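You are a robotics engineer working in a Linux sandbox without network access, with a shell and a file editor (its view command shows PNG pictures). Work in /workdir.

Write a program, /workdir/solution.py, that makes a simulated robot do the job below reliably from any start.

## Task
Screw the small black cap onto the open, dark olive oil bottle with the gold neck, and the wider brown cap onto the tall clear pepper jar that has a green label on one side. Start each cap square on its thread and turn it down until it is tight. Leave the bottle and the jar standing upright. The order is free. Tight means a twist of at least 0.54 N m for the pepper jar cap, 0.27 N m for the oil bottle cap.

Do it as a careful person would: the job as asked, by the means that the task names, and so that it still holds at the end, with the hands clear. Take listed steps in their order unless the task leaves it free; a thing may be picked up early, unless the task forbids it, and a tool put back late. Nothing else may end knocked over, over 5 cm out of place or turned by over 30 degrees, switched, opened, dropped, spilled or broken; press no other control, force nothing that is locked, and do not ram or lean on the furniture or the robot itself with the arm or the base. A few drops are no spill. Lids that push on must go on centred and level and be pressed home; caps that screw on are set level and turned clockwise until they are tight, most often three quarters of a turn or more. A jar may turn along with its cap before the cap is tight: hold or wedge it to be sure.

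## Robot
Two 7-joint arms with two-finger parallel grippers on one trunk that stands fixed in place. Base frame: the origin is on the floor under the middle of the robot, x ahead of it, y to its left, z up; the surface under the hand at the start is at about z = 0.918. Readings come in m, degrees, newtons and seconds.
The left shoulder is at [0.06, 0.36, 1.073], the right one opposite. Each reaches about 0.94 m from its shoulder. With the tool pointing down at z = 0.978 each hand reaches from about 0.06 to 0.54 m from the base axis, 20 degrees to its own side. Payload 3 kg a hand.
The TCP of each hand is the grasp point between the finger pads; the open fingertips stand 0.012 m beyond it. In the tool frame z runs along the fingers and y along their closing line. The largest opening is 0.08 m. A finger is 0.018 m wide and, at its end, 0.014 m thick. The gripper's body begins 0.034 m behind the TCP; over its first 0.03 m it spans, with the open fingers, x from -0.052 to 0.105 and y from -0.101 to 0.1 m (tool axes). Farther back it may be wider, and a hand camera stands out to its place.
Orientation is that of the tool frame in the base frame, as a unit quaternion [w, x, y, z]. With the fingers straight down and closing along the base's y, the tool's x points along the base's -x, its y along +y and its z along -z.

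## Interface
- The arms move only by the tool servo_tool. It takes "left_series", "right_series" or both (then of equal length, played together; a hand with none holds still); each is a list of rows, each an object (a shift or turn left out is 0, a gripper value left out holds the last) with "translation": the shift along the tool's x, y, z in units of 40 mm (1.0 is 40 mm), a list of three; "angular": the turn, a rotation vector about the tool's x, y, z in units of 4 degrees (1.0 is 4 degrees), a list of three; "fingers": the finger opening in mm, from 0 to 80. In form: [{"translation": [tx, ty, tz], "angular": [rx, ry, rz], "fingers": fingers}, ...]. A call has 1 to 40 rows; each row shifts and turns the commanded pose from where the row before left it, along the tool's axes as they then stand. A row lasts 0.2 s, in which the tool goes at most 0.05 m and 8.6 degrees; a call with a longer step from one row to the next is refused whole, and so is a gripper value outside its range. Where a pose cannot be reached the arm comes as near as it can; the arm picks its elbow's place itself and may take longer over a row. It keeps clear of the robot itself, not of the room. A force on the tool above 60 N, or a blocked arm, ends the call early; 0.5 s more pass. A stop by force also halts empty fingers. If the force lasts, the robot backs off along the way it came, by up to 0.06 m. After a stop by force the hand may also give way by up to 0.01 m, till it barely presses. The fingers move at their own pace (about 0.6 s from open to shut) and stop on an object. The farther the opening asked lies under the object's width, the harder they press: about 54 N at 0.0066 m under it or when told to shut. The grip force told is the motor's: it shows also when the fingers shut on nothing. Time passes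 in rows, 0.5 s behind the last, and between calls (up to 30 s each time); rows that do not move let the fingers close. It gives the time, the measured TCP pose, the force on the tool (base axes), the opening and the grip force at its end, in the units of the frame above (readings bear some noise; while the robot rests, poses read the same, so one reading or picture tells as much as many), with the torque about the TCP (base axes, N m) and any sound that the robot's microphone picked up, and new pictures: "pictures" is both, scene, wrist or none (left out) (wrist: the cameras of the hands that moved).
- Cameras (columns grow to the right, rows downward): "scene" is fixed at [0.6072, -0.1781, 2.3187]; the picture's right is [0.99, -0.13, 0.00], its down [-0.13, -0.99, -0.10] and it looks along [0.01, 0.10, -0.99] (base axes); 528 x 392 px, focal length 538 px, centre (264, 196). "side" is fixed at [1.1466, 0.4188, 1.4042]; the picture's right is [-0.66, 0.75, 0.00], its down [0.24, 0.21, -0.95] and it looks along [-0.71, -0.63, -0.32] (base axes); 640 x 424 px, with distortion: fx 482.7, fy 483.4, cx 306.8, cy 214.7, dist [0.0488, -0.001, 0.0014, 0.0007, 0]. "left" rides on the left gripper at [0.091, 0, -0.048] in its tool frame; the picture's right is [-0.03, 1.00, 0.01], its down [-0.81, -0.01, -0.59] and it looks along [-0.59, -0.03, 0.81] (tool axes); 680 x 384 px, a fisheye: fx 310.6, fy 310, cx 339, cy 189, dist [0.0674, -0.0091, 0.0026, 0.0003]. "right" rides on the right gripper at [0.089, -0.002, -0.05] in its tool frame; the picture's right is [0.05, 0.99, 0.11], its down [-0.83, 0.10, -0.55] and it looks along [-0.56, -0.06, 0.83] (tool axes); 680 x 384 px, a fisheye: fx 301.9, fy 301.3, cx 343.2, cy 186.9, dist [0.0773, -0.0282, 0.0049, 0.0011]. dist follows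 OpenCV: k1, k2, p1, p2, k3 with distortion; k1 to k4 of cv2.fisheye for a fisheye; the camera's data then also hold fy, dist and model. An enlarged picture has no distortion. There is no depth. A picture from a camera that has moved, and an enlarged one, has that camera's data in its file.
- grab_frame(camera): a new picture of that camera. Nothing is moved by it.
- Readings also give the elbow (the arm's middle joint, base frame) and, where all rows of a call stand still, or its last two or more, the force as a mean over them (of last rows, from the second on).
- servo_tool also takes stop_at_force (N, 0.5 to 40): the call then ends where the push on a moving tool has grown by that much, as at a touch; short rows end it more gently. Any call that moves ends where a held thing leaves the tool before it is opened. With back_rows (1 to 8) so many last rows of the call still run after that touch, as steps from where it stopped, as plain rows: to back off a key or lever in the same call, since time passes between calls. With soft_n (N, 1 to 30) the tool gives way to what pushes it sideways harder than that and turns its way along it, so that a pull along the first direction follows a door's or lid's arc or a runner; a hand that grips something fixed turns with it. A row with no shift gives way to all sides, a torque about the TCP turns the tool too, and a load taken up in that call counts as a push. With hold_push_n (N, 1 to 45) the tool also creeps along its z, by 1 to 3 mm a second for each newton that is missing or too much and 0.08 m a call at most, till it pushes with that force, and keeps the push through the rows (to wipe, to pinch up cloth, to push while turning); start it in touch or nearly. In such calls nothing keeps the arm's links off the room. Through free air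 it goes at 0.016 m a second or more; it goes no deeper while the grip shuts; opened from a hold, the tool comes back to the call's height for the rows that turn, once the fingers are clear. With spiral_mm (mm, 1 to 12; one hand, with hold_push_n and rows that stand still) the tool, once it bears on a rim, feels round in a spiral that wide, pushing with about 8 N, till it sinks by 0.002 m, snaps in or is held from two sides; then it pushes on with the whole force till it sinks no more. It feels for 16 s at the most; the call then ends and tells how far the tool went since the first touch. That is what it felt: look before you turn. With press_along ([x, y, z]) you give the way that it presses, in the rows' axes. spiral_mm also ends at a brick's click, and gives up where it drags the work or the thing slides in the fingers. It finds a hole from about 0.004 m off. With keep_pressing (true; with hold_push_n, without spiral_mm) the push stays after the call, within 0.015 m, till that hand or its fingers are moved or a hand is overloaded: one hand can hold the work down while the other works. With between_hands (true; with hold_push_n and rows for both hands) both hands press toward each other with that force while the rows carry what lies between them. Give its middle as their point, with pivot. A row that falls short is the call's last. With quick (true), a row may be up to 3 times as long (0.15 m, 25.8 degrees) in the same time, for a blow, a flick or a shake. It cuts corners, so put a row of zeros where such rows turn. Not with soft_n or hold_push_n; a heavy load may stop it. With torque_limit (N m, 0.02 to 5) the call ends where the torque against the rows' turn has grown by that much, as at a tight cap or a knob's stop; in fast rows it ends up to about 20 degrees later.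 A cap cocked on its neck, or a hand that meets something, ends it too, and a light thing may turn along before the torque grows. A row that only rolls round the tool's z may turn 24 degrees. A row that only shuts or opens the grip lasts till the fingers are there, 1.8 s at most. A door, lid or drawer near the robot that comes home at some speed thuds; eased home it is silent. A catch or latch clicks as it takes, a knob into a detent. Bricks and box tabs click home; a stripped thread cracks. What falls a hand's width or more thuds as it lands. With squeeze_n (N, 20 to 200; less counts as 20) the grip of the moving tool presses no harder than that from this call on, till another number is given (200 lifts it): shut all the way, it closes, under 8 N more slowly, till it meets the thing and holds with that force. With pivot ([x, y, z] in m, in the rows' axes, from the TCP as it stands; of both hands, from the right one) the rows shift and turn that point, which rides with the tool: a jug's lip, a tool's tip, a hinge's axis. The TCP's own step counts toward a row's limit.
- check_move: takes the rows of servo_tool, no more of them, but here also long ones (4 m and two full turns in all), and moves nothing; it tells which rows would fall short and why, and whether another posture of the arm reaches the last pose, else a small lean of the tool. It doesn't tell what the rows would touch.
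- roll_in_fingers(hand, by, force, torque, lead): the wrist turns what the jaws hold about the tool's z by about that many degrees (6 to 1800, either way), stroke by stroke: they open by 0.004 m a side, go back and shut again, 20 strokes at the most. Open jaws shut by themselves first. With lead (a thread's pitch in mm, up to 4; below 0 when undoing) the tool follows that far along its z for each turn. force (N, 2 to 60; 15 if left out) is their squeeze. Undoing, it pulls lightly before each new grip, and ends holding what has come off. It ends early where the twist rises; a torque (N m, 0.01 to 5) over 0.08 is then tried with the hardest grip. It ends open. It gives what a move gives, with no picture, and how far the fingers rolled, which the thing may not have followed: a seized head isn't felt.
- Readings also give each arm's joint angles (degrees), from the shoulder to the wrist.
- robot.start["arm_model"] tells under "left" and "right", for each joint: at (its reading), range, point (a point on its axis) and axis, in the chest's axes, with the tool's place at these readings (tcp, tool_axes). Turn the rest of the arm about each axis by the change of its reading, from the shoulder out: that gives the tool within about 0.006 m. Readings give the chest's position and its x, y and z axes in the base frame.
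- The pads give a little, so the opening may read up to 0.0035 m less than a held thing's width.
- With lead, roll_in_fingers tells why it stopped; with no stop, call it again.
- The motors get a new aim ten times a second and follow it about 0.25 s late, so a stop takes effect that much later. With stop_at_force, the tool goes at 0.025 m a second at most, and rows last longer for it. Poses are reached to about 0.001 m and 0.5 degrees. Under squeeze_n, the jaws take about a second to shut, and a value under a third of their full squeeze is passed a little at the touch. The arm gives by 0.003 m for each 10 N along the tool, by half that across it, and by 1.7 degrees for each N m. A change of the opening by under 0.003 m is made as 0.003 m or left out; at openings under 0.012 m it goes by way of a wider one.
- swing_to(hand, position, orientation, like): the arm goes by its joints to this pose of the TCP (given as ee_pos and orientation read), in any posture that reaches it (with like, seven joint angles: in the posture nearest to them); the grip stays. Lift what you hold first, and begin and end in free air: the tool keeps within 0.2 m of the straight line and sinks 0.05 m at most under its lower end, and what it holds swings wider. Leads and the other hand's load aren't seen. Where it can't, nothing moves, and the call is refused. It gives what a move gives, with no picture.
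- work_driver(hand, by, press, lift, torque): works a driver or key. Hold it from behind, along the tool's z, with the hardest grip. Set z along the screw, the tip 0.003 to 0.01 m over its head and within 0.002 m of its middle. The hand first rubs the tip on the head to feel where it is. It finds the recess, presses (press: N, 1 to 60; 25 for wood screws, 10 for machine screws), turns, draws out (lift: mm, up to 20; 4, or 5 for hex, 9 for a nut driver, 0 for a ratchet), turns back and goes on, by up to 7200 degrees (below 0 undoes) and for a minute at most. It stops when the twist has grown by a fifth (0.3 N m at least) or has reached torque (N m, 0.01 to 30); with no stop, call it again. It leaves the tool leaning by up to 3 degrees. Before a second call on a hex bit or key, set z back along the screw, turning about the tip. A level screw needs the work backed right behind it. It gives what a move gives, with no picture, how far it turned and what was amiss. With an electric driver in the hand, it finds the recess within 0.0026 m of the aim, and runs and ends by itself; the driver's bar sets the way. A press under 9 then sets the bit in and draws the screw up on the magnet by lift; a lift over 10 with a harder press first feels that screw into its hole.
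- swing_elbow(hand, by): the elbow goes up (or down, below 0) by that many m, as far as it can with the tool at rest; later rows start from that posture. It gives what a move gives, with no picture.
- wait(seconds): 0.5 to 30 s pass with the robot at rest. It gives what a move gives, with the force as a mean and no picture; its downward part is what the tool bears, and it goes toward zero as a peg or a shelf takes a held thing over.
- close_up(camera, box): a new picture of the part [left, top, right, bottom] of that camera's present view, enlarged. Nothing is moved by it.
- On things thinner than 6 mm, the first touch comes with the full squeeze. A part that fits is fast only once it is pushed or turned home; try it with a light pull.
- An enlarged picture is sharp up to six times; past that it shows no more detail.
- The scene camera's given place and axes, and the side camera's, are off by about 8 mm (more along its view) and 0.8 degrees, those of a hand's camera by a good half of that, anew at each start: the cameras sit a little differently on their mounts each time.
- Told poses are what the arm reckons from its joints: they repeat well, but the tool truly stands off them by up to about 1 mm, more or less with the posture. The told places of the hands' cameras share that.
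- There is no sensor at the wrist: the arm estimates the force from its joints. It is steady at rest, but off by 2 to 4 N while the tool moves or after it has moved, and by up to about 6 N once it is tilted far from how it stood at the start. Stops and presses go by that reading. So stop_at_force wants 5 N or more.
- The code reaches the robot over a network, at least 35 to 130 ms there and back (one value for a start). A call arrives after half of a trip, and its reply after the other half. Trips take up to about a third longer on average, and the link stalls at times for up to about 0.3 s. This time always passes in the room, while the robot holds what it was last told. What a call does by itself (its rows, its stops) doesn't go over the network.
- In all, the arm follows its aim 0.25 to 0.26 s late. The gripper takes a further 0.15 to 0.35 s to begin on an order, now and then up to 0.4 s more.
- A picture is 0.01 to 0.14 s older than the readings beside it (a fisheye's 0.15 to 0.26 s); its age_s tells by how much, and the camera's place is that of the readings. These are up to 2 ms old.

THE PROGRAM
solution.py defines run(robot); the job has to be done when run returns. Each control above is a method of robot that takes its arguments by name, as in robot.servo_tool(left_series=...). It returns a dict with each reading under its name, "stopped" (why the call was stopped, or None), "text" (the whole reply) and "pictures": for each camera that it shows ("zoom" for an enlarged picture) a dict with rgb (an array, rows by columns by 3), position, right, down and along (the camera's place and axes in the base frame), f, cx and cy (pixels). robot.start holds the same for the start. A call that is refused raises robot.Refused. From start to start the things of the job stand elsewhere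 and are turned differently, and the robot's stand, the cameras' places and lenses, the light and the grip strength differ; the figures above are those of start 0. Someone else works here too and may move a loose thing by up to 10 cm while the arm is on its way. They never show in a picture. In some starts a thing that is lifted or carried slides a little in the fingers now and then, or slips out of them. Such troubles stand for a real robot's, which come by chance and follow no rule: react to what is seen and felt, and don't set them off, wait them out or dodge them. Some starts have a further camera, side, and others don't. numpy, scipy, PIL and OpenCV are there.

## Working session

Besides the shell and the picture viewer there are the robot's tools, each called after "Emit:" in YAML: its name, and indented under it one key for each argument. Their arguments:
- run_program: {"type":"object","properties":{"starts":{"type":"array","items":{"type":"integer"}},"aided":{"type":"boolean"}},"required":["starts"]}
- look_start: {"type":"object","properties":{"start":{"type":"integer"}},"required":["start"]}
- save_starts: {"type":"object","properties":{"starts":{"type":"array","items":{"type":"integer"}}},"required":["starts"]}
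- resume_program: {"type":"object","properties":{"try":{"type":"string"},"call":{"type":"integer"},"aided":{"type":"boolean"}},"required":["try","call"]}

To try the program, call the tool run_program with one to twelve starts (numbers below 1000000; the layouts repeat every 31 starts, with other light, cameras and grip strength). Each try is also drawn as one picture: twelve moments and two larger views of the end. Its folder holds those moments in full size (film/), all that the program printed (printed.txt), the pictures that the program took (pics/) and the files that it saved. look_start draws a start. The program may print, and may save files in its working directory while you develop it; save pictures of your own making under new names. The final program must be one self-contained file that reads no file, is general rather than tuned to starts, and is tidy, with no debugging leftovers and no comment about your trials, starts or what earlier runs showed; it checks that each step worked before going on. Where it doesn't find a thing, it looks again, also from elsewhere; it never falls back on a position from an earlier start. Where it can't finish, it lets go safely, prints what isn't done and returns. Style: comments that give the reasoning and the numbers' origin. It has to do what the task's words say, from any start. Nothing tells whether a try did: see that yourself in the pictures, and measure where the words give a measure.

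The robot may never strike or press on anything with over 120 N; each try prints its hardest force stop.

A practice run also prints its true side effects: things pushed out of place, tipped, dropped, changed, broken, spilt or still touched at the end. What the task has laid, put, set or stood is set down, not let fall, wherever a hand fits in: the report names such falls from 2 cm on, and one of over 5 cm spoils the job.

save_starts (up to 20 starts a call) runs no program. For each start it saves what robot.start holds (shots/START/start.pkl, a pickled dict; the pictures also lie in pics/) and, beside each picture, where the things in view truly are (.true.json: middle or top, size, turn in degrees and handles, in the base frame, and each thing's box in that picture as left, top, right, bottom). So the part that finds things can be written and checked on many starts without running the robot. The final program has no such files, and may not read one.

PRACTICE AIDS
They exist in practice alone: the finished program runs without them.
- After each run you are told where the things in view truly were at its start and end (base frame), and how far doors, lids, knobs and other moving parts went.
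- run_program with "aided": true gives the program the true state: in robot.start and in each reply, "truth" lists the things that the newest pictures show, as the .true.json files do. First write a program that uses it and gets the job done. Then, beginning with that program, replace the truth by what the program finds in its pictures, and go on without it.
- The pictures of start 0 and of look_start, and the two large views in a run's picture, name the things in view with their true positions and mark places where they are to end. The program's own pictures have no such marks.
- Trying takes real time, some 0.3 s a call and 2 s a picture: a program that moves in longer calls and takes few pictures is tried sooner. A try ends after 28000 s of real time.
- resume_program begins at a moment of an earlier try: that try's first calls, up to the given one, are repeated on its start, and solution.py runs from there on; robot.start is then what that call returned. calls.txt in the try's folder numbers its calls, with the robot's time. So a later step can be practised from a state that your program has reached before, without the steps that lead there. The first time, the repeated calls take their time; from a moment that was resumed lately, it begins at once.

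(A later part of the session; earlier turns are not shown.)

```bash
cd /workdir && ls && wc -l src/*.py && cat build.sh && cat src/10_head.py src/20_arm.py
```

```text
__pycache__
build.sh
dev
log.txt
out
pics
runs
shots
solution.py
src
start0
   86 src/10_head.py
  125 src/20_arm.py
   73 src/30_camera.py
  356 src/35_things.py
   73 src/37_calibrate.py
  146 src/40_room.py
  348 src/50_plan.py
   99 src/60_rig.py
  514 src/70_job.py
 1820 total
#!/bin/sh
cd /workdir; cat src/*.py > solution.py
[ "$1" = trace ] && cat dev/trace.py >> solution.py
python -m py_compile solution.py; wc -l solution.py
"""Screw the two loose caps onto the olive oil bottle and the pepper jar.

The hand cameras first survey the counter: that calibrates their mounts, finds the four things and
maps what stands round them.  Then, for each vessel: carry it to a spot that both arms can work
at (only if they cannot where it stands), set its cap on, hold its body with one hand while the
other turns the cap to its stop, and put it back.  Every pose is chosen from many candidates by
its clearance and its joint margins, and every thing is measured afresh before it is touched.

Lengths are in metres and angles in degrees unless a name says otherwise.
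"""
import copy
import itertools
from contextlib import contextmanager, suppress

import cv2
import numpy as np
from scipy import ndimage, sparse
from scipy.interpolate import interp1d
from scipy.optimize import least_squares
from scipy.sparse.csgraph import dijkstra
from scipy.spatial import cKDTree
from scipy.spatial.distance import cdist
from scipy.spatial.transform import Rotation

HANDS = ("left", "right")
OTHER = {"left": "right", "right": "left"}
UP = np.array([0.0, 0.0, 1.0])


class Trouble(Exception):
    """A step did not work; the caller lets go, looks again and makes a new plan."""


class Caught(Exception):
    """A finger does not come off a cap, so the arms have to stay where they are."""


# ---------------------------------------------------------------------------------------------
# Small geometry.  Everything broadcasts over leading axes, so thousands of poses go at once.
# ---------------------------------------------------------------------------------------------

def dot(a, b):
    return np.einsum("...i,...i->...", a, b)


def norm(v):
    return np.sqrt(dot(v, v))


def unit(v):
    return v / (norm(v)[..., None] + 1e-12)


def vec(*parts):
    return np.stack(np.broadcast_arrays(*parts), -1).astype(float)


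def wrap(angle, period=360):
    return (angle + period / 2) % period - period / 2


def heading(yaw):
    return vec(np.cos(np.radians(yaw)), np.sin(np.radians(yaw)), 0)


def bearing(v):
    return np.degrees(np.arctan2(v[..., 1], v[..., 0]))


def turned(v, axis, angle):
    c, s = np.cos(np.radians(angle))[..., None], np.sin(np.radians(angle))[..., None]
    return v * c + np.cross(axis, v) * s + axis * dot(axis, v)[..., None] * (1 - c)


def tool_axes(yaw, pitch, flip=1):
    """Tool frame with a level closing line, pointing to `yaw` and `pitch` under the horizon.

    With flip = 1 the camera is on the lower (or rear) side, with flip = -1 opposite.
    """
    yaw, pitch, flip = np.broadcast_arrays(yaw, pitch, flip)
    y = heading(yaw + 90.0)
    z = turned(heading(yaw), y, pitch)
    y = y * flip[..., None]
    return np.stack([np.cross(y, z), y, z], -1)


# ---------------------------------------------------------------------------------------------
# The arms.  Lengths and ranges are those of robot.start["arm_model"]; the left arm is the mirror
# image of the right one.
# ---------------------------------------------------------------------------------------------

UPPER_ARM, ELBOW_OFFSET, FOREARM, WRIST_OFFSET, WRIST_TO_TCP = 0.316, 0.0825, 0.384, 0.088, 0.2071
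LOW = np.array([-164.0, -99, -164, 36, -164, -33, -209])  # at 27 the elbow would be stretched
HIGH = np.array([164.0, 99, 164, 174, 164, 179, 119])
MIRROR = {"left": np.array([1.0, -1, 1]), "right": np.ones(3)}
SHOULDER = np.array([0.06, -0.36, 1.073])
MAST = np.array([-0.155, 0.0])  # the post between the arms, as the side camera shows it

# Spheres (x, y, z, radius) round the hand in tool axes, from the data sheet and side pictures.
HAND_SPHERES = np.array(
    [(0, y, -0.053, 0.023) for y in (-0.082, -0.055, -0.028, 0, 0.028, 0.055, 0.082)]  # palm
    + [(0, y, -0.082, 0.033) for y in (-0.075, -0.038, 0, 0.038, 0.075)]  # housing
    + [(-0.038, 0, -0.074, 0.021), (-0.038, 0, -0.095, 0.021)]  # box on its back
    + [(0.091, 0, -0.056, 0.026), (0.06, 0, -0.085, 0.016)]  # camera and its stalk
    + [(0, y, -0.122, 0.036) for y in (-0.058, 0.058)]  # grip and plug on the flange
    + [(0, 0, z, 0.051) for z in (-0.135, -0.17, -0.205, -0.245)])  # last link
FINGER_SPHERES = 4  # these come first in body()
OUTER_SPHERES = np.r_[0, 2, 11, 15, 18, 22:41]  # those of body() that another arm would meet first


def links(hand, q):
    """Joint axes, elbow, wrist, TCP and tool axes for the postures q."""
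    a1 = np.broadcast_to(UP, q.shape[:-1] + (3,))
    axes = [a1, heading(q[..., 0] + 90)]
    for joint in range(1, 6):
        axes.append(turned(axes[-2], axes[-1], q[..., joint]))
    _, _, a3, a4, a5, a6, z = axes
    elbow = SHOULDER + UPPER_ARM * a3 + ELBOW_OFFSET * np.cross(a4, a3)
    wrist = elbow - ELBOW_OFFSET * np.cross(a4, a5) + FOREARM * a5
    back = np.cross(a6, z)
    tcp = wrist - WRIST_OFFSET * back + WRIST_TO_TCP * z
    m = MIRROR[hand]
    x, z = turned(back, z, q[..., 6]) * m, z * m
    return np.stack(axes, -2) * m, elbow * m, wrist * m, tcp * m, np.stack([x, np.cross(z, x), z], -1)


def tool_pose(hand, q):
    return links(hand, q)[3:]


def body(hand, q, gap=0.08):
    """Centres and radii of spheres that cover fingers, hand and arm, in that order."""
    axes, elbow, wrist, tcp, tool = links(hand, q)
    _, a2, a3, a4, a5, side, _ = np.moveaxis(axes, -2, 0)  # the forearm bows out along the sixth axis
    shoulder = SHOULDER * MIRROR[hand]
    fingers = [(0, s * (gap / 2 + y), z, r) for s in (-1, 1)
               for y, z, r in ((0.007, 0.002, 0.012), (0.016, -0.021, 0.015))]
    local = np.vstack([fingers, HAND_SPHERES])
    arm = [(wrist, 0.058), (wrist + 0.075 * side, 0.06),
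           ((wrist + tcp - WRIST_TO_TCP * tool[..., 2]) / 2, 0.055)]
    arm += [(wrist - along * a5 + out * side, r) for along, out, r in
            ((0.07, 0.08, 0.05), (0.13, 0.07, 0.045), (0.19, 0.03, 0.06), (0.25, 0, 0.062), (0.31, 0, 0.065))]
    arm += [(elbow + out * a4, 0.068) for out in (-0.05, 0.05)]
    arm += [(shoulder + along * a3, 0.07) for along in (0.27, 0.19, 0.11)]
    arm += [(shoulder + out * a2, 0.07) for out in (-0.06, 0.06)]
    centres = np.concatenate([tcp[..., None, :] + local[:, :3] @ np.swapaxes(tool, -1, -2),
                              np.stack([c for c, _ in arm], -2)], -2)
    return centres, np.r_[local[:, 3], [r for _, r in arm]]


def postures(hand, tcp, tool, step=8):
    """All postures for n poses, with the last joint in steps: (index of the pose, angles).

    The last joint's angle fixes the wrist, its distance fixes the elbow's bend, and the rest
    follows in closed form, with two branches at the wrist and two at the shoulder.
    """
    m = MIRROR[hand]
    index, q7 = (a.ravel() for a in np.meshgrid(np.arange(len(tool)), np.arange(LOW[6] + 3, HIGH[6], step)))
    z = (tool[..., 2] * m)[index]
    back = turned((tool[..., 0] * m)[index], z, -q7)
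    wrist = np.broadcast_to(tcp * m, (len(tool), 3))[index] - SHOULDER - WRIST_TO_TCP * z + WRIST_OFFSET * back
    upper, fore = np.hypot(UPPER_ARM, ELBOW_OFFSET), np.hypot(FOREARM, ELBOW_OFFSET)
    near = (norm(wrist) < upper + fore) & (norm(wrist) > 0.2)
    index, q7, z, back, wrist = (a[near] for a in (index, q7, z, back, wrist))
    span, a6 = norm(wrist), np.cross(z, back)
    kinks = np.arctan2(ELBOW_OFFSET, [UPPER_ARM, FOREARM])
    q4 = np.pi - np.arccos((upper ** 2 + fore ** 2 - span ** 2) / (2 * upper * fore)) + kinks.sum()
    cone = np.arccos((fore ** 2 + span ** 2 - upper ** 2) / (2 * fore * span)) + kinks[1]
    u, v = -dot(wrist, back), dot(wrist, z)
    ratio = span * np.cos(cone) / np.hypot(u, v)
    found = []
    for wrist_branch, shoulder_branch in itertools.product((1, -1), repeat=2):
        q6 = np.arctan2(u, v) + wrist_branch * np.arccos(np.clip(ratio, -1, 1))
        a5 = turned(z, a6, -np.degrees(q6))
        a4 = unit(np.cross(wrist, a5))
        a3 = turned(a5, a4, -np.degrees(q4))
        q1 = bearing(shoulder_branch * a3)
        a2 = heading(q1 + 90)
        rest = vec(shoulder_branch * np.arccos(np.clip(a3[:, 2], -1, 1)),
                   np.arctan2(dot(np.cross(a2, a4), a3), dot(a2, a4)), q4,
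                   np.arctan2(dot(np.cross(a4, a6), a5), dot(a4, a6)), q6)
        q = np.c_[q1, wrap(np.degrees(rest)), q7]
        ok = (abs(ratio) <= 1) & (slack(q) > 0)
        found.append((index[ok], q[ok]))
    return tuple(np.concatenate(part) for part in zip(*found))


def slack(q):
    """Degrees that are left to the nearest end of a joint's range."""
    return np.minimum(q - LOW, HIGH - q).min(-1)


def follow(hand, q, tcp, tool):
    """The posture in which a short straight move from q to a pose ends, and by how much it misses.

    servo_tool moves the joints about as little as it can, so this takes least-squares steps too.
    """
    handed = MIRROR[hand][1]
    shoulder = SHOULDER * MIRROR[hand]
    for last in (False, False, False, True):
        axes, elbow, wrist, now, now_tool = links(hand, q)
        twist = np.cross(now_tool, tool, axis=-2).sum(-1) / 2
        if last:
            return q, norm(tcp - now) + 0.1 * norm(twist)
        levers = np.stack([now - shoulder] * 3 + [now - elbow, now - wrist, now - wrist, 0 * now], -2)
        jacobian = handed * np.concatenate([np.cross(axes, levers), axes], -1)
        error = np.concatenate([tcp - now, twist], -1)[..., None]
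        step = jacobian @ np.linalg.solve(np.swapaxes(jacobian, -1, -2) @ jacobian + 1e-5 * np.eye(6), error)
        q = q + np.clip(np.degrees(step[..., 0]), -20, 20)
```

```bash
cd /workdir && cat src/70_job.py
```

```text
# ---------------------------------------------------------------------------------------------
# The job
# ---------------------------------------------------------------------------------------------

# The left hand's survey (x, y, z, yaw, pitch): all above the hands' starting height, and with
# enough turning to show how the camera sits.  The right hand takes the mirror images in an order
# that keeps the hands 0.5 m apart.
STATIONS = np.array([(0.44, 0.42, 1.42, 20, 90), (0.30, 0.45, 1.45, 35, 92), (0.30, 0.50, 1.42, -25, 78),
                     (0.30, 0.27, 1.50, -15, 88), (0.30, 0.08, 1.42, 0, 75), (0.43, 0.04, 1.40, 35, 85),
                     (0.56, 0.17, 1.37, 10, 85), (0.44, 0.25, 1.47, -35, 86), (0.62, 0.32, 1.37, -55, 80),
                     (0.47, 0.46, 1.40, -30, 95), (0.55, 0.50, 1.46, -20, 60), (0.52, 0.20, 1.48, 15, 60)])
RIGHT_ORDER = [6, 5, 4, 3, 2, 1, 0, 9, 8, 7, 11, 10]
ELSEWHERE = np.array([-0.03, 0.08, 0.01, 20, -4])  # a share of this is added to the stations of a later survey
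# The share of an outline that has to lie on edges: a true fit has about 0.75, a chance one about
# 0.35.  In a survey chance has more places and views to choose from.
SEEN, SEEN_IN_SURVEY = 0.5, 0.55
TWIST_NOISE = 0.06  # N m; the scatter of the twist that is read on a cap that runs freely
HOP = 0.008  # a cap that has landed on the rim is lifted by this much
FACING = [-64.0, -25, 62, 106, 111, 95]  # the hands point at each other, 0.08 m apart and high over the counter
PATIENCE = 10  # failures after which a vessel is given up


class Job:
    def __init__(self, robot):
        self.rig = Rig(robot)
        self.vessels = [Bottle(), Jar()]
        self.caps = [vessel.cap for vessel in self.vessels]
        self.planner = None
        self.current = None  # the vessel that is being worked on
        self.away = []  # vessels that have to go back, the last first
        self.engaged = {}  # grasp and opening of each hand that is nearer to a thing than its stand-off

    # ----- Seeing

    def tour(self, stations):
        """Both hands' pictures from all stations."""
        rig, views = self.rig, []
        tours = {"left": stations, "right": stations[RIGHT_ORDER] * (1, -1, 1, -1, 1)}
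        for hand in HANDS:
            rig.shift(hand, np.array([-0.05, 0, 1.4 - rig.pose(hand)[0][2]]), step=0.03)
            if not self.held(hand):
                rig.fingers(hand, 0.08)
        for number in range(len(stations)):
            legs = {hand: (rig.pose(hand), (tour[number, :3], tool_axes(*tour[number, 3:])))
                    for hand, tour in tours.items()}
            count = max(12, *(rig.row_count(*leg, 0.04, 7) for leg in legs.values()))
            series = {f"{hand}_series": rig.rows(*leg, count) + [{}] for hand, leg in legs.items()}
            if rig.call("servo_tool", pictures="wrist", **series):
                raise Trouble(f"the survey was stopped: {rig.now['stopped']}")
            views += [rig.view(hand, HANDS) for hand in HANDS]
        return views

    def survey(self, stations):
        """Find the things, and map the rest."""
        views = self.tour(stations)
        self.rig.mounts.update({hand: mount for hand, mount in calibrate(views).items() if not self.held(hand)})
        points = edge_points(views)
        found = {}

        def find(thing):  # the clear jar is faint: it needs the counter's height from the others
            heights = [pos[2] for pos, _, share in found.values() if share > SEEN_IN_SURVEY] or [COUNTER]
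            return thing.locate(views, seeds_for(thing, points, np.median(heights)), 0.01)

        for vessel in self.vessels:
            cap, found[vessel] = vessel.cap, find(vessel)
            if vessel.tight or cap.grasp is not None:
                continue
            cap.tilt, foot = 0, found[vessel][0]
            loose = find(cap)
            missing = loose[2] < SEEN_IN_SURVEY
            if vessel.capped or missing:
                vessel.capped = cap.fit(views, foot + vessel.cap_offset(), 0, 0.003)[2] > max(loose[2], SEEN_IN_SURVEY)
            if not vessel.capped:
                found[cap] = cap.locate_askew(views, foot + vessel.height * UP) if missing and vessel.roomy else loose
        for thing, (_, _, share) in list(found.items()):
            if share < SEEN_IN_SURVEY:
                print(f"The {thing.name} is not to be seen standing on the counter.")
                thing.pos, thing.tilt = None, 0
                del found[thing]
        # The low caps count twice, since their feet come out right whatever their size.
        feet = [found[thing][0][2] for thing in self.vessels + 2 * self.caps if thing in found and not thing.tilt]
        if not feet:
            raise Trouble("none of the things is to be seen")
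        counter = np.median(feet)
        for thing, (pos, yaw, _) in found.items():
            pos = pos if thing.tilt else np.r_[pos[:2], counter]
            if thing in self.vessels and thing.home is None:
                thing.gauge(views, pos, yaw)
            self.note(thing, *thing.fit(views, pos, yaw, 1e-5)[:2])
        things = [thing for thing in self.vessels + self.caps if thing.pos is not None]
        self.planner = Planner(Room(views, points, counter, things))

    def note(self, thing, pos, yaw):
        """A vessel belongs where it was first seen, or where someone else has put it since."""
        if thing.pos is None or norm(pos - thing.pos) > 0.02:
            thing.doubts = 0
            if thing not in self.away:
                thing.home = pos, yaw
        thing.put(pos, yaw)

    def look(self, hand, thing, view=None):
        """Measure the thing afresh.  Trouble if it has been moved, since the plan then is stale; but
        once a survey has found it unmoved after that, a poorer picture will do."""
        pos, yaw, share = thing.fit([view or self.rig.fresh_view(hand)], thing.pos, thing.yaw, 0.001)
        if share < SEEN - 0.1 * thing.doubts or norm(pos - thing.pos) > 0.012:
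            thing.doubts += 1
            raise Trouble(f"the {thing.name} is not where it should be")
        self.note(thing, pos, yaw)

    def look_past(self, hand, vessel):
        """Measure how the cap hangs in the hand, for it may have slid, and the vessel beyond it;
        tells whether that has stayed.  One picture for both, so that the camera's errors cancel."""
        rig, cap = self.rig, vessel.cap
        view, (tcp, tool) = rig.fresh_view(hand), rig.pose(hand)
        self.check_load(cap)
        pos = cap.risen(view, tcp + tool @ cap.hangs, -np.arange(0.004, cap.height, 0.004))
        cap.hangs = (pos - tcp) @ tool
        view.hide(*cap.sphere(pos))
        if hand in self.engaged and vessel.shown(view) < 0.4:  # the look from the stand-off has to do
            return True
        try:
            self.look(hand, vessel, view)
        except Trouble:  # a search 10 cm round saves a survey with the cap in the hand
            pos, yaw, share = vessel.locate([view], vessel.pos + 0.035 * GRID, 1e-5)
            if share < SEEN + 0.1:
                raise
            self.note(vessel, pos, yaw)
            return False
        return True

    def clings(self, hand, cap):
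        """Whether the cap has gone aside with one of the open fingers instead of staying between them."""
        view, (tcp, tool) = self.rig.fresh_view(hand), self.rig.pose(hand)
        middle, aside = np.r_[tcp[:2], cap.pos[2]], cap.opening / 2 - cap.radius
        fits = [cap.fit([view], middle + side * aside * tool[:, 1], 0, 0.002) for side in (0, 1, -1)]
        pos, _, share = fits[np.argmax(np.add([fit[2] for fit in fits], (0.1, 0, 0)))]  # if in doubt, it has stayed
        return share > SEEN and abs((pos - middle) @ tool[:, 1]) > 0.6 * aside

    # ----- Coming and going

    def held(self, hand):
        return [cap for cap in self.caps if cap.grasp is not None and cap.grasp.hand == hand]

    def check_load(self, cap):
        if not self.rig.holds(cap.grasp.hand, cap.grasp.width):
            raise Trouble(f"the {cap.name} slipped out of the fingers")

    def go(self, hand, q):
        rig = self.rig
        start, gap = rig.read(hand, "joint angles"), rig.read(hand, "finger_gap")
        if abs(start - q).max() > 4 or norm(tool_pose(hand, q)[0] - rig.pose(hand)[0]) > 0.008:
            rig.swing(hand, self.planner.route(hand, start, q, gap, rig.body(OTHER[hand]), self.held(hand)))

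    def take(self, thing, grasp, opening):
        """Look from the stand-off and again from just outside the thing, then close on it."""
        rig, hand = self.rig, str(grasp.hand)
        if OTHER[hand] not in self.engaged:
            self.go(OTHER[hand], REST)
        rig.fingers(hand, opening)
        self.go(hand, grasp.entry)
        self.look(hand, thing)
        self.engaged[hand] = grasp, opening
        outside = grasp.rise * UP if grasp.rise else 0.6 * grasp.away
        rig.move(hand, (thing.pos + grasp.offset + outside, grasp.tool))
        self.look(hand, thing)
        tcp = thing.pos + grasp.offset
        if rig.move(hand, (tcp + outside, grasp.tool), (tcp, grasp.tool), step=0.005, stop_at_force=10):
            if norm(rig.pose(hand)[0] - tcp) > 0.004:
                raise Trouble(f"the fingers met something on their way to the {thing.name}")
        rig.fingers(hand, 0)
        if not rig.holds(hand, grasp.width):
            raise Trouble(f"the fingers did not close on the {thing.name}")
        return hand

    def leave(self, hand):
        """Go back to the stand-off the way the hand came; it opens first, unless it carries a cap."""
        grasp, opening = self.engaged.pop(hand)
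        if not self.held(hand):
            self.rig.fingers(hand, opening)
        tcp, tool = self.rig.pose(hand)
        above = tcp + grasp.rise * UP
        self.rig.move(hand, (above, tool), (above - (STAND_OFF - grasp.rise) * tool[:, 2], tool), step=0.012)

    def get_free(self, hand, vessel):
        """A pad can stay caught on a cap's ribbed wall, and would carry the vessel off.  Rocking the
        hand ever further, while the other one holds the vessel, peels it off."""
        rig, leans = self.rig, [5, 7, 9, 9, 11, 11, 13, 13]
        tcp, tool = rig.pose(hand)
        while self.clings(hand, vessel.cap):
            if OTHER[hand] not in self.engaged:
                cost, hold = self.planner.steadying(OTHER[hand], vessel, rig.body(hand))
                rig.fingers(hand, 0)  # that stands the vessel straight again
                if cost < np.inf:
                    self.take(vessel, hold, 0.08)
                    rig.fingers(hand, vessel.cap.opening)
            if not leans or OTHER[hand] not in self.engaged:
                raise Caught(f"the {hand} hand is caught on the {vessel.cap.name}")
            rocked = [(tcp, turned(tool.T, tool[:, 0], lean).T) for lean in leans.pop(0) * np.array([1.0, -1, 0])]
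            if rig.move(hand, *rocked, turn=3, stop_at_force=25):
                rig.move(hand, (tcp, tool))

    def set_down(self, hand, height):
        """Lower what the hand holds until it bears; it may have slid in the fingers."""
        return self.rig.shift(hand, -(height + 0.004) * UP, step=0.002, stop_at_force=6)

    # ----- The steps

    def carry(self, vessel, grasp, way, lift):
        rig = self.rig
        hand = self.take(vessel, grasp, 0.08)
        way = way + np.linspace(1, 0, len(way))[:, None] * (vessel.pos - way[0])
        poses = carried(grasp, way, lift)
        if vessel not in self.away:
            self.away.append(vessel)
        try:
            rig.move(hand, poses[0], step=0.006)
            rig.move(hand, *poses[1:], step=0.012, turn=4)
        except Trouble:
            if rig.holds(hand, grasp.width):  # back to where it stood
                reached = np.argmin([norm(tcp - rig.pose(hand)[0]) for tcp, _ in poses])
                rig.move(hand, *poses[:max(reached, 1)][::-1], step=0.012, turn=4)
            raise
        finally:  # also after a slip, since no picture tells how far the round bottle has turned
            tcp, tool = rig.pose(hand)
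            turn = wrap(bearing(tool[:, 1]) - bearing(grasp.tool[:, 1]))
            foot = tcp - turned(grasp.offset, UP, turn)
            vessel.put(np.r_[foot[:2], vessel.pos[2]], vessel.yaw + turn)
            if rig.holds(hand, grasp.width):
                self.set_down(hand, foot[2] - vessel.pos[2])
        self.leave(hand)
        self.look(hand, vessel)

    def pick_up(self, vessel, pick):
        cap, hand = vessel.cap, self.take(vessel.cap, pick, vessel.cap.opening)
        tcp, tool = self.rig.pose(hand)
        cap.grasp, cap.tilt, cap.hangs = pick, 0, (cap.pos - tcp) @ tool * (1, 0, 1)  # the fingers centre it
        if abs(cap.pos[2] - vessel.pos[2]) < 0.004:  # seen from so near, it gives the counter's height best
            vessel.pos = np.r_[vessel.pos[:2], cap.pos[2]]
        self.leave(hand)

    def lay_down(self, cap):
        grasp, hand = self.planner.laying(cap), str(cap.grasp.hand)
        self.go(hand, grasp.entry)
        self.engaged[hand] = grasp, cap.opening
        self.rig.move(hand, (cap.pos + CAP_RISE * UP - grasp.tool @ cap.hangs, grasp.tool))
        self.set_down(hand, CAP_RISE)
        cap.grasp = None
        self.leave(hand)

    def turn_over(self, cap):
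        """Pass the held cap to the other hand, which takes it from its far side, fingers crosswise."""
        rig, grasp = self.rig, cap.grasp
        giver, taker = str(grasp.hand), OTHER[grasp.hand]
        self.go(giver, np.r_[FACING, 0])
        tcp, tool = rig.pose(giver)
        tool = turned(tool.T, tool[:, 1], grasp.flip * (grasp.pitch - 90.0)).T  # takes out the grasp's lean
        rig.move(giver, (tcp, tool))
        rig.fingers(taker, cap.opening)
        self.go(taker, np.r_[FACING, -90])
        self.engaged[taker] = Options(rise=0), cap.opening
        facing, hangs = rig.pose(taker)[1], np.array([0, 0, 0.0145])  # as in a pick from straight above
        tcp = tcp + tool @ cap.hangs + cap.height * facing[:, 2] - facing @ hangs
        rig.move(taker, (tcp - 0.04 * facing[:, 2], facing), (tcp, facing), step=0.005, stop_at_force=10)
        rig.fingers(taker, 0)
        if rig.holds(taker, grasp.width):
            grasp.hand, grasp.pitch, cap.hangs = taker, 90, hangs
            self.engaged[giver] = self.engaged.pop(taker)
        self.leave(*self.engaged)

    def seat(self, vessel):
        """Bring the held cap, level, over the vessel and leave it sitting on the thread."""
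        cap, hand = vessel.cap, str(vessel.cap.grasp.hand)
        with vessel.imagined(vessel.pos, vessel.yaw, capped=True):
            cost, seat = self.planner.placing([cap, vessel])
        if cost == np.inf:
            self.lay_down(cap)
            return

        def on_rim():
            return vessel.pos + vessel.height * UP - seat.tool @ cap.hangs

        self.go(hand, seat.entry)
        if not self.look_past(hand, vessel):
            return
        self.engaged[hand] = seat, cap.opening
        for farther in (0, 0, 0.002, -0.002):  # the aim is worst along the camera's view
            self.rig.move(hand, (on_rim() + (SLIDE + 0.005) * UP, seat.tool))
            if not self.look_past(hand, vessel):
                self.leave(hand)
                return
            aim = on_rim() + farther * heading(seat.yaw), seat.tool
            if self.lower_level(hand, vessel, *aim) or self.hook_on(hand, vessel, *aim):
                cap.grasp, vessel.capped, vessel.wound = None, True, 0.0
                vessel.put(vessel.pos, vessel.yaw)
                self.rig.fingers(hand, 2 * cap.radius + 0.004)  # loose fingers guide it while it settles level
                self.rig.fingers(hand, cap.opening)
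                self.get_free(hand, vessel)
                for engaged in list(self.engaged):
                    self.leave(engaged)
                self.look(hand, cap)
                return
        self.leave(hand)
        if cap.suspect:
            self.turn_over(cap)
        cap.suspect = True
        self.lay_down(cap)
        raise Trouble(f"the {cap.name} did not go over the neck")

    def lower_level(self, hand, vessel, tcp, tool):
        """Lower the cap straight through tcp, where it is level with the rim.  Short legs take up
        the joints' backlash and correct for it."""
        return self.lower(hand, vessel, tcp, [(tcp + air * UP, tool) for air in (0.008, 0.005, 0.002)])

    def hook_on(self, hand, vessel, tcp, tool):
        """The black cap has under 1 mm of play, so it may land on the rim.  Then one edge is dipped
        past the lip, 3 mm outside it, and drawn against the neck, which centres the two from 2 mm
        off.  The cap is level again 6 mm down, long before the thread."""
        rig, cap = self.rig, vessel.cap
        tcp = np.r_[tcp[:2], rig.pose(hand)[0][2] - HOP]  # the rim's height, as it was just felt
        lever, ways = -tool @ cap.hangs, []
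        for axis in (tool[:, 1], -tool[:, 1]):  # dips along the camera's view, where the aim is worst
            poses = [(tcp - lever + turned(lever, axis, lean) + out * np.cross(axis, UP)
                      + (0.92 * cap.radius * np.sin(np.radians(lean)) - dip) * UP, turned(tool.T, axis, lean).T)
                     for out, dip, lean in ((0.003, -0.005, 12), (0.003, 0.0018, 12), (-0.001, 0.003, 12),
                                            (-0.001, 0.004, 6), (0, 0.006, 0))]
            _, costs = self.planner.trace(hand, rig.read(hand, "joint angles")[None], poses, 2 * cap.radius,
                                          [cap, vessel])
            ways.append((costs.max(), poses))
        cost, poses = cheapest(ways)
        return cost < np.inf and self.lower(hand, vessel, tcp, poses)

    def lower(self, hand, vessel, tcp, poses):
        """Take the cap through the poses and on down until it bears.  Tells whether that is on the
        thread; if not, it is lifted off again."""
        rig, cap, depth = self.rig, vessel.cap, vessel.height - vessel.cap_offset()[2]
        for pose in poses + [(tcp - (depth + 0.004) * UP, poses[-1][1])]:
            if rig.move(hand, pose, step=0.0025, turn=2, stop_at_force=6.5):
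                break
        self.check_load(cap)
        if rig.pose(hand)[0][2] < tcp[2] - 0.7 * depth:
            return True
        # A cap that has slid on the way down may be on the thread all the same, and then the
        # vessel comes up with it.
        rig.shift(hand, HOP * UP)
        view, (tcp, tool) = rig.fresh_view(hand), rig.pose(hand)
        view.hide(*cap.sphere(tcp + tool @ cap.hangs - depth * UP))
        caught = (vessel.risen(view, vessel.pos, [HOP - 0.001]) - vessel.pos)[2] > HOP / 2
        if caught:
            self.set_down(hand, HOP)
        return caught

    def tighten(self, vessel):
        """Hold the vessel, run its cap down in strokes, and pull it tight with a fresh grip."""
        rig, cap = self.rig, vessel.cap
        hold, turn = self.planner.tightening(vessel)[1]
        holder = self.take(vessel, hold, 0.08)
        hand = self.take(cap, turn, cap.opening)
        top, snug = rig.pose(hand)[0] + LEAD * vessel.wound * UP, False

        def pose(angle):
            """The hand so far into its stroke; it sinks with the cap."""
            return (top - LEAD * min(vessel.wound + angle, THREAD) * UP,
                    tool_axes(turn.yaw - angle, turn.pitch, turn.flip))

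        for _ in range(6 + int(2 * THREAD / turn.stroke)):
            stopped = False
            if snug:
                self.pull_tight(hand, vessel)
            else:  # slowly where the thread may end, since a stop takes 0.25 s
                brisk = np.clip(THREAD - 50 - vessel.wound, 0, turn.stroke)
                if brisk > 0:
                    stopped = rig.move(hand, pose(brisk), torque_limit=0.4)
                if brisk < turn.stroke and not stopped:
                    stopped = rig.move(hand, pose(turn.stroke), turn=1.5, torque_limit=vessel.twist + 0.1)
            vessel.wound += wrap(turn.yaw + 90 * turn.flip - bearing(rig.pose(hand)[1][:, 1]))
            twist = rig.twist(hand, cap.pos)
            rig.fingers(hand, cap.opening)
            twist -= rig.twist(hand, cap.pos)  # this drop is free of the readings' offsets
            self.get_free(hand, vessel)
            if snug and twist > vessel.twist + 3 * TWIST_NOISE:
                break
            snug = stopped or twist > vessel.twist
            rig.move(hand, pose(0), turn=8)
            rig.fingers(hand, 0)
        else:
            raise Trouble(f"the {cap.name} does not get tight")
        if vessel.wound < THREAD / 2:  # it is cocked: turned back off the thread, it drops level
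            while vessel.wound > -20:
                vessel.wound -= turn.stroke
                for angle, opening in ((turn.stroke, 0), (0, cap.opening)):
                    rig.move(hand, pose(angle))
                    rig.fingers(hand, opening)
                self.get_free(hand, vessel)
            vessel.wound = 0.0
            raise Trouble(f"the {cap.name} was not square on its thread")
        self.leave(hand)
        self.leave(holder)
        vessel.tight = True
        print(f"The {cap.name} is tight on the {vessel.name}: {twist:.2f} N m after {vessel.wound:.0f} degrees.")
        self.look(hand, vessel)

    def pull_tight(self, hand, vessel):
        """Turn on in plain rows, since a stop slackens both arms.  As the arms give 1.7 degrees for
        each N m, a row of 0.7 degrees adds about 0.2 N m."""
        rig, axis = self.rig, vessel.cap.pos
        idle = rig.twist(hand, axis)
        for _ in range(24):
            tcp, tool = rig.pose(hand)
            rig.move(hand, (tcp, turned(tool.T, UP, -0.7).T))
            if rig.twist(hand, axis) - idle > vessel.twist + 5 * TWIST_NOISE:
                return

    # ----- Their order

    def choose(self, todo):
        """Cost, carry (or None) and vessel of the easiest way to get on."""
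        costs = {vessel: self.planner.work(vessel) for vessel in todo}
        begun = [vessel for vessel in todo if (vessel.capped or vessel in self.away) and costs[vessel] < np.inf]
        vessel = min(begun or todo, key=costs.get)
        if begun or costs[vessel] < 7:
            return costs[vessel], None, vessel
        return cheapest((*self.planner.fetching(vessel), vessel) for vessel in todo)

    def make_room(self, vessel, other):
        """Carry the other vessel to where it does not keep the hands from this one."""
        cost, carry = self.planner.parking(other, vessel)
        if cost < np.inf:
            with other.imagined(carry[1][-1], other.yaw + carry[0].turn, other.capped):
                cost = (self.planner.returning if vessel.tight else self.planner.fetching)(vessel)[0]
        if cost == np.inf:
            raise Trouble(f"the hands find no way to deal with the {vessel.name}")
        self.carry(other, *carry)

    def step(self):
        """Do the next thing; tells whether there was any."""
        standing = [vessel for vessel in self.vessels if vessel.pos is not None]
        self.away = [vessel for vessel in self.away if vessel not in standing or not vessel.at_home()]
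        todo = [vessel for vessel in standing
                if not vessel.tight and vessel.cap.pos is not None and vessel.failures < PATIENCE]
        waiting = [vessel for vessel in self.away if vessel in standing and vessel not in todo]
        for self.current in self.vessels:
            if self.current.cap.grasp is not None:
                if self.current in todo:
                    self.seat(self.current)
                else:
                    self.lay_down(self.current.cap)
                return True
        if not todo and not waiting:
            return False
        cost, carry, vessel = self.choose(todo) if todo else (np.inf, None, waiting[0])
        for done in reversed(waiting):  # it goes home as soon as it is no more of a hindrance there
            with done.imagined(*done.home, done.capped):
                harmless = not todo or self.choose(todo)[0] < cost + 1
            way_home = self.planner.returning(done) if harmless else (np.inf, None)
            if way_home[0] < np.inf:
                (cost, carry), vessel = way_home, done
                break
        self.current = vessel
        if cost == np.inf:
            self.make_room(vessel, standing[standing.index(vessel) - 1])
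        elif carry:
            self.carry(vessel, *carry)
        elif vessel.capped:
            self.tighten(vessel)
        elif vessel.cap.tilt:  # laid on the counter, it is level again
            self.pick_up(vessel, self.planner.retrieving(vessel)[1])
            self.lay_down(vessel.cap)
        else:
            self.pick_up(vessel, self.planner.capping(vessel)[1][0])
        return True

    def withdraw(self):
        """Get both hands clear, as far as that goes."""
        for cap in self.caps:
            if cap.grasp is not None and not self.rig.holds(cap.grasp.hand, cap.grasp.width):
                cap.grasp, cap.suspect = None, True
        for hand in reversed(list(self.engaged)):
            with suppress(Trouble):
                self.leave(hand)
        for hand in sorted(HANDS, key=lambda hand: -self.rig.pose(hand)[0][2]) if self.planner else ():
            with suppress(Trouble):
                self.go(hand, REST)

    def left_to_do(self):
        return ([f"the {vessel.cap.name} is not tight on the {vessel.name}" for vessel in self.vessels
                 if not vessel.tight] + [f"the {vessel.name} is not back in its place" for vessel in self.away])


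def run(robot):
    job, idle = Job(robot), 0  # idle: surveys in a row that showed nothing to get on with
    for elsewhere in np.resize((0, 0.3, 1), 2 * PATIENCE):
        try:
            job.current, idle = None, idle + 1
            job.survey(STATIONS + elsewhere * ELSEWHERE)
            for _ in range(20):  # twice what the job takes
                if not job.step():
                    break
        except Trouble as trouble:
            print(f"Looking again, since {trouble}.")
            if job.current:
                job.current.failures, idle = job.current.failures + 1, 0
        except Caught as caught:
            print("Not done:", "; ".join(job.left_to_do() + [str(caught)]))
            return
        job.withdraw()
        if not job.left_to_do():
            return
        if idle > 4:
            break
    for cap in job.held("left") + job.held("right"):
        with suppress(Trouble):
            job.lay_down(cap)
    job.withdraw()
    print("Not done:", "; ".join(job.left_to_do()))
```

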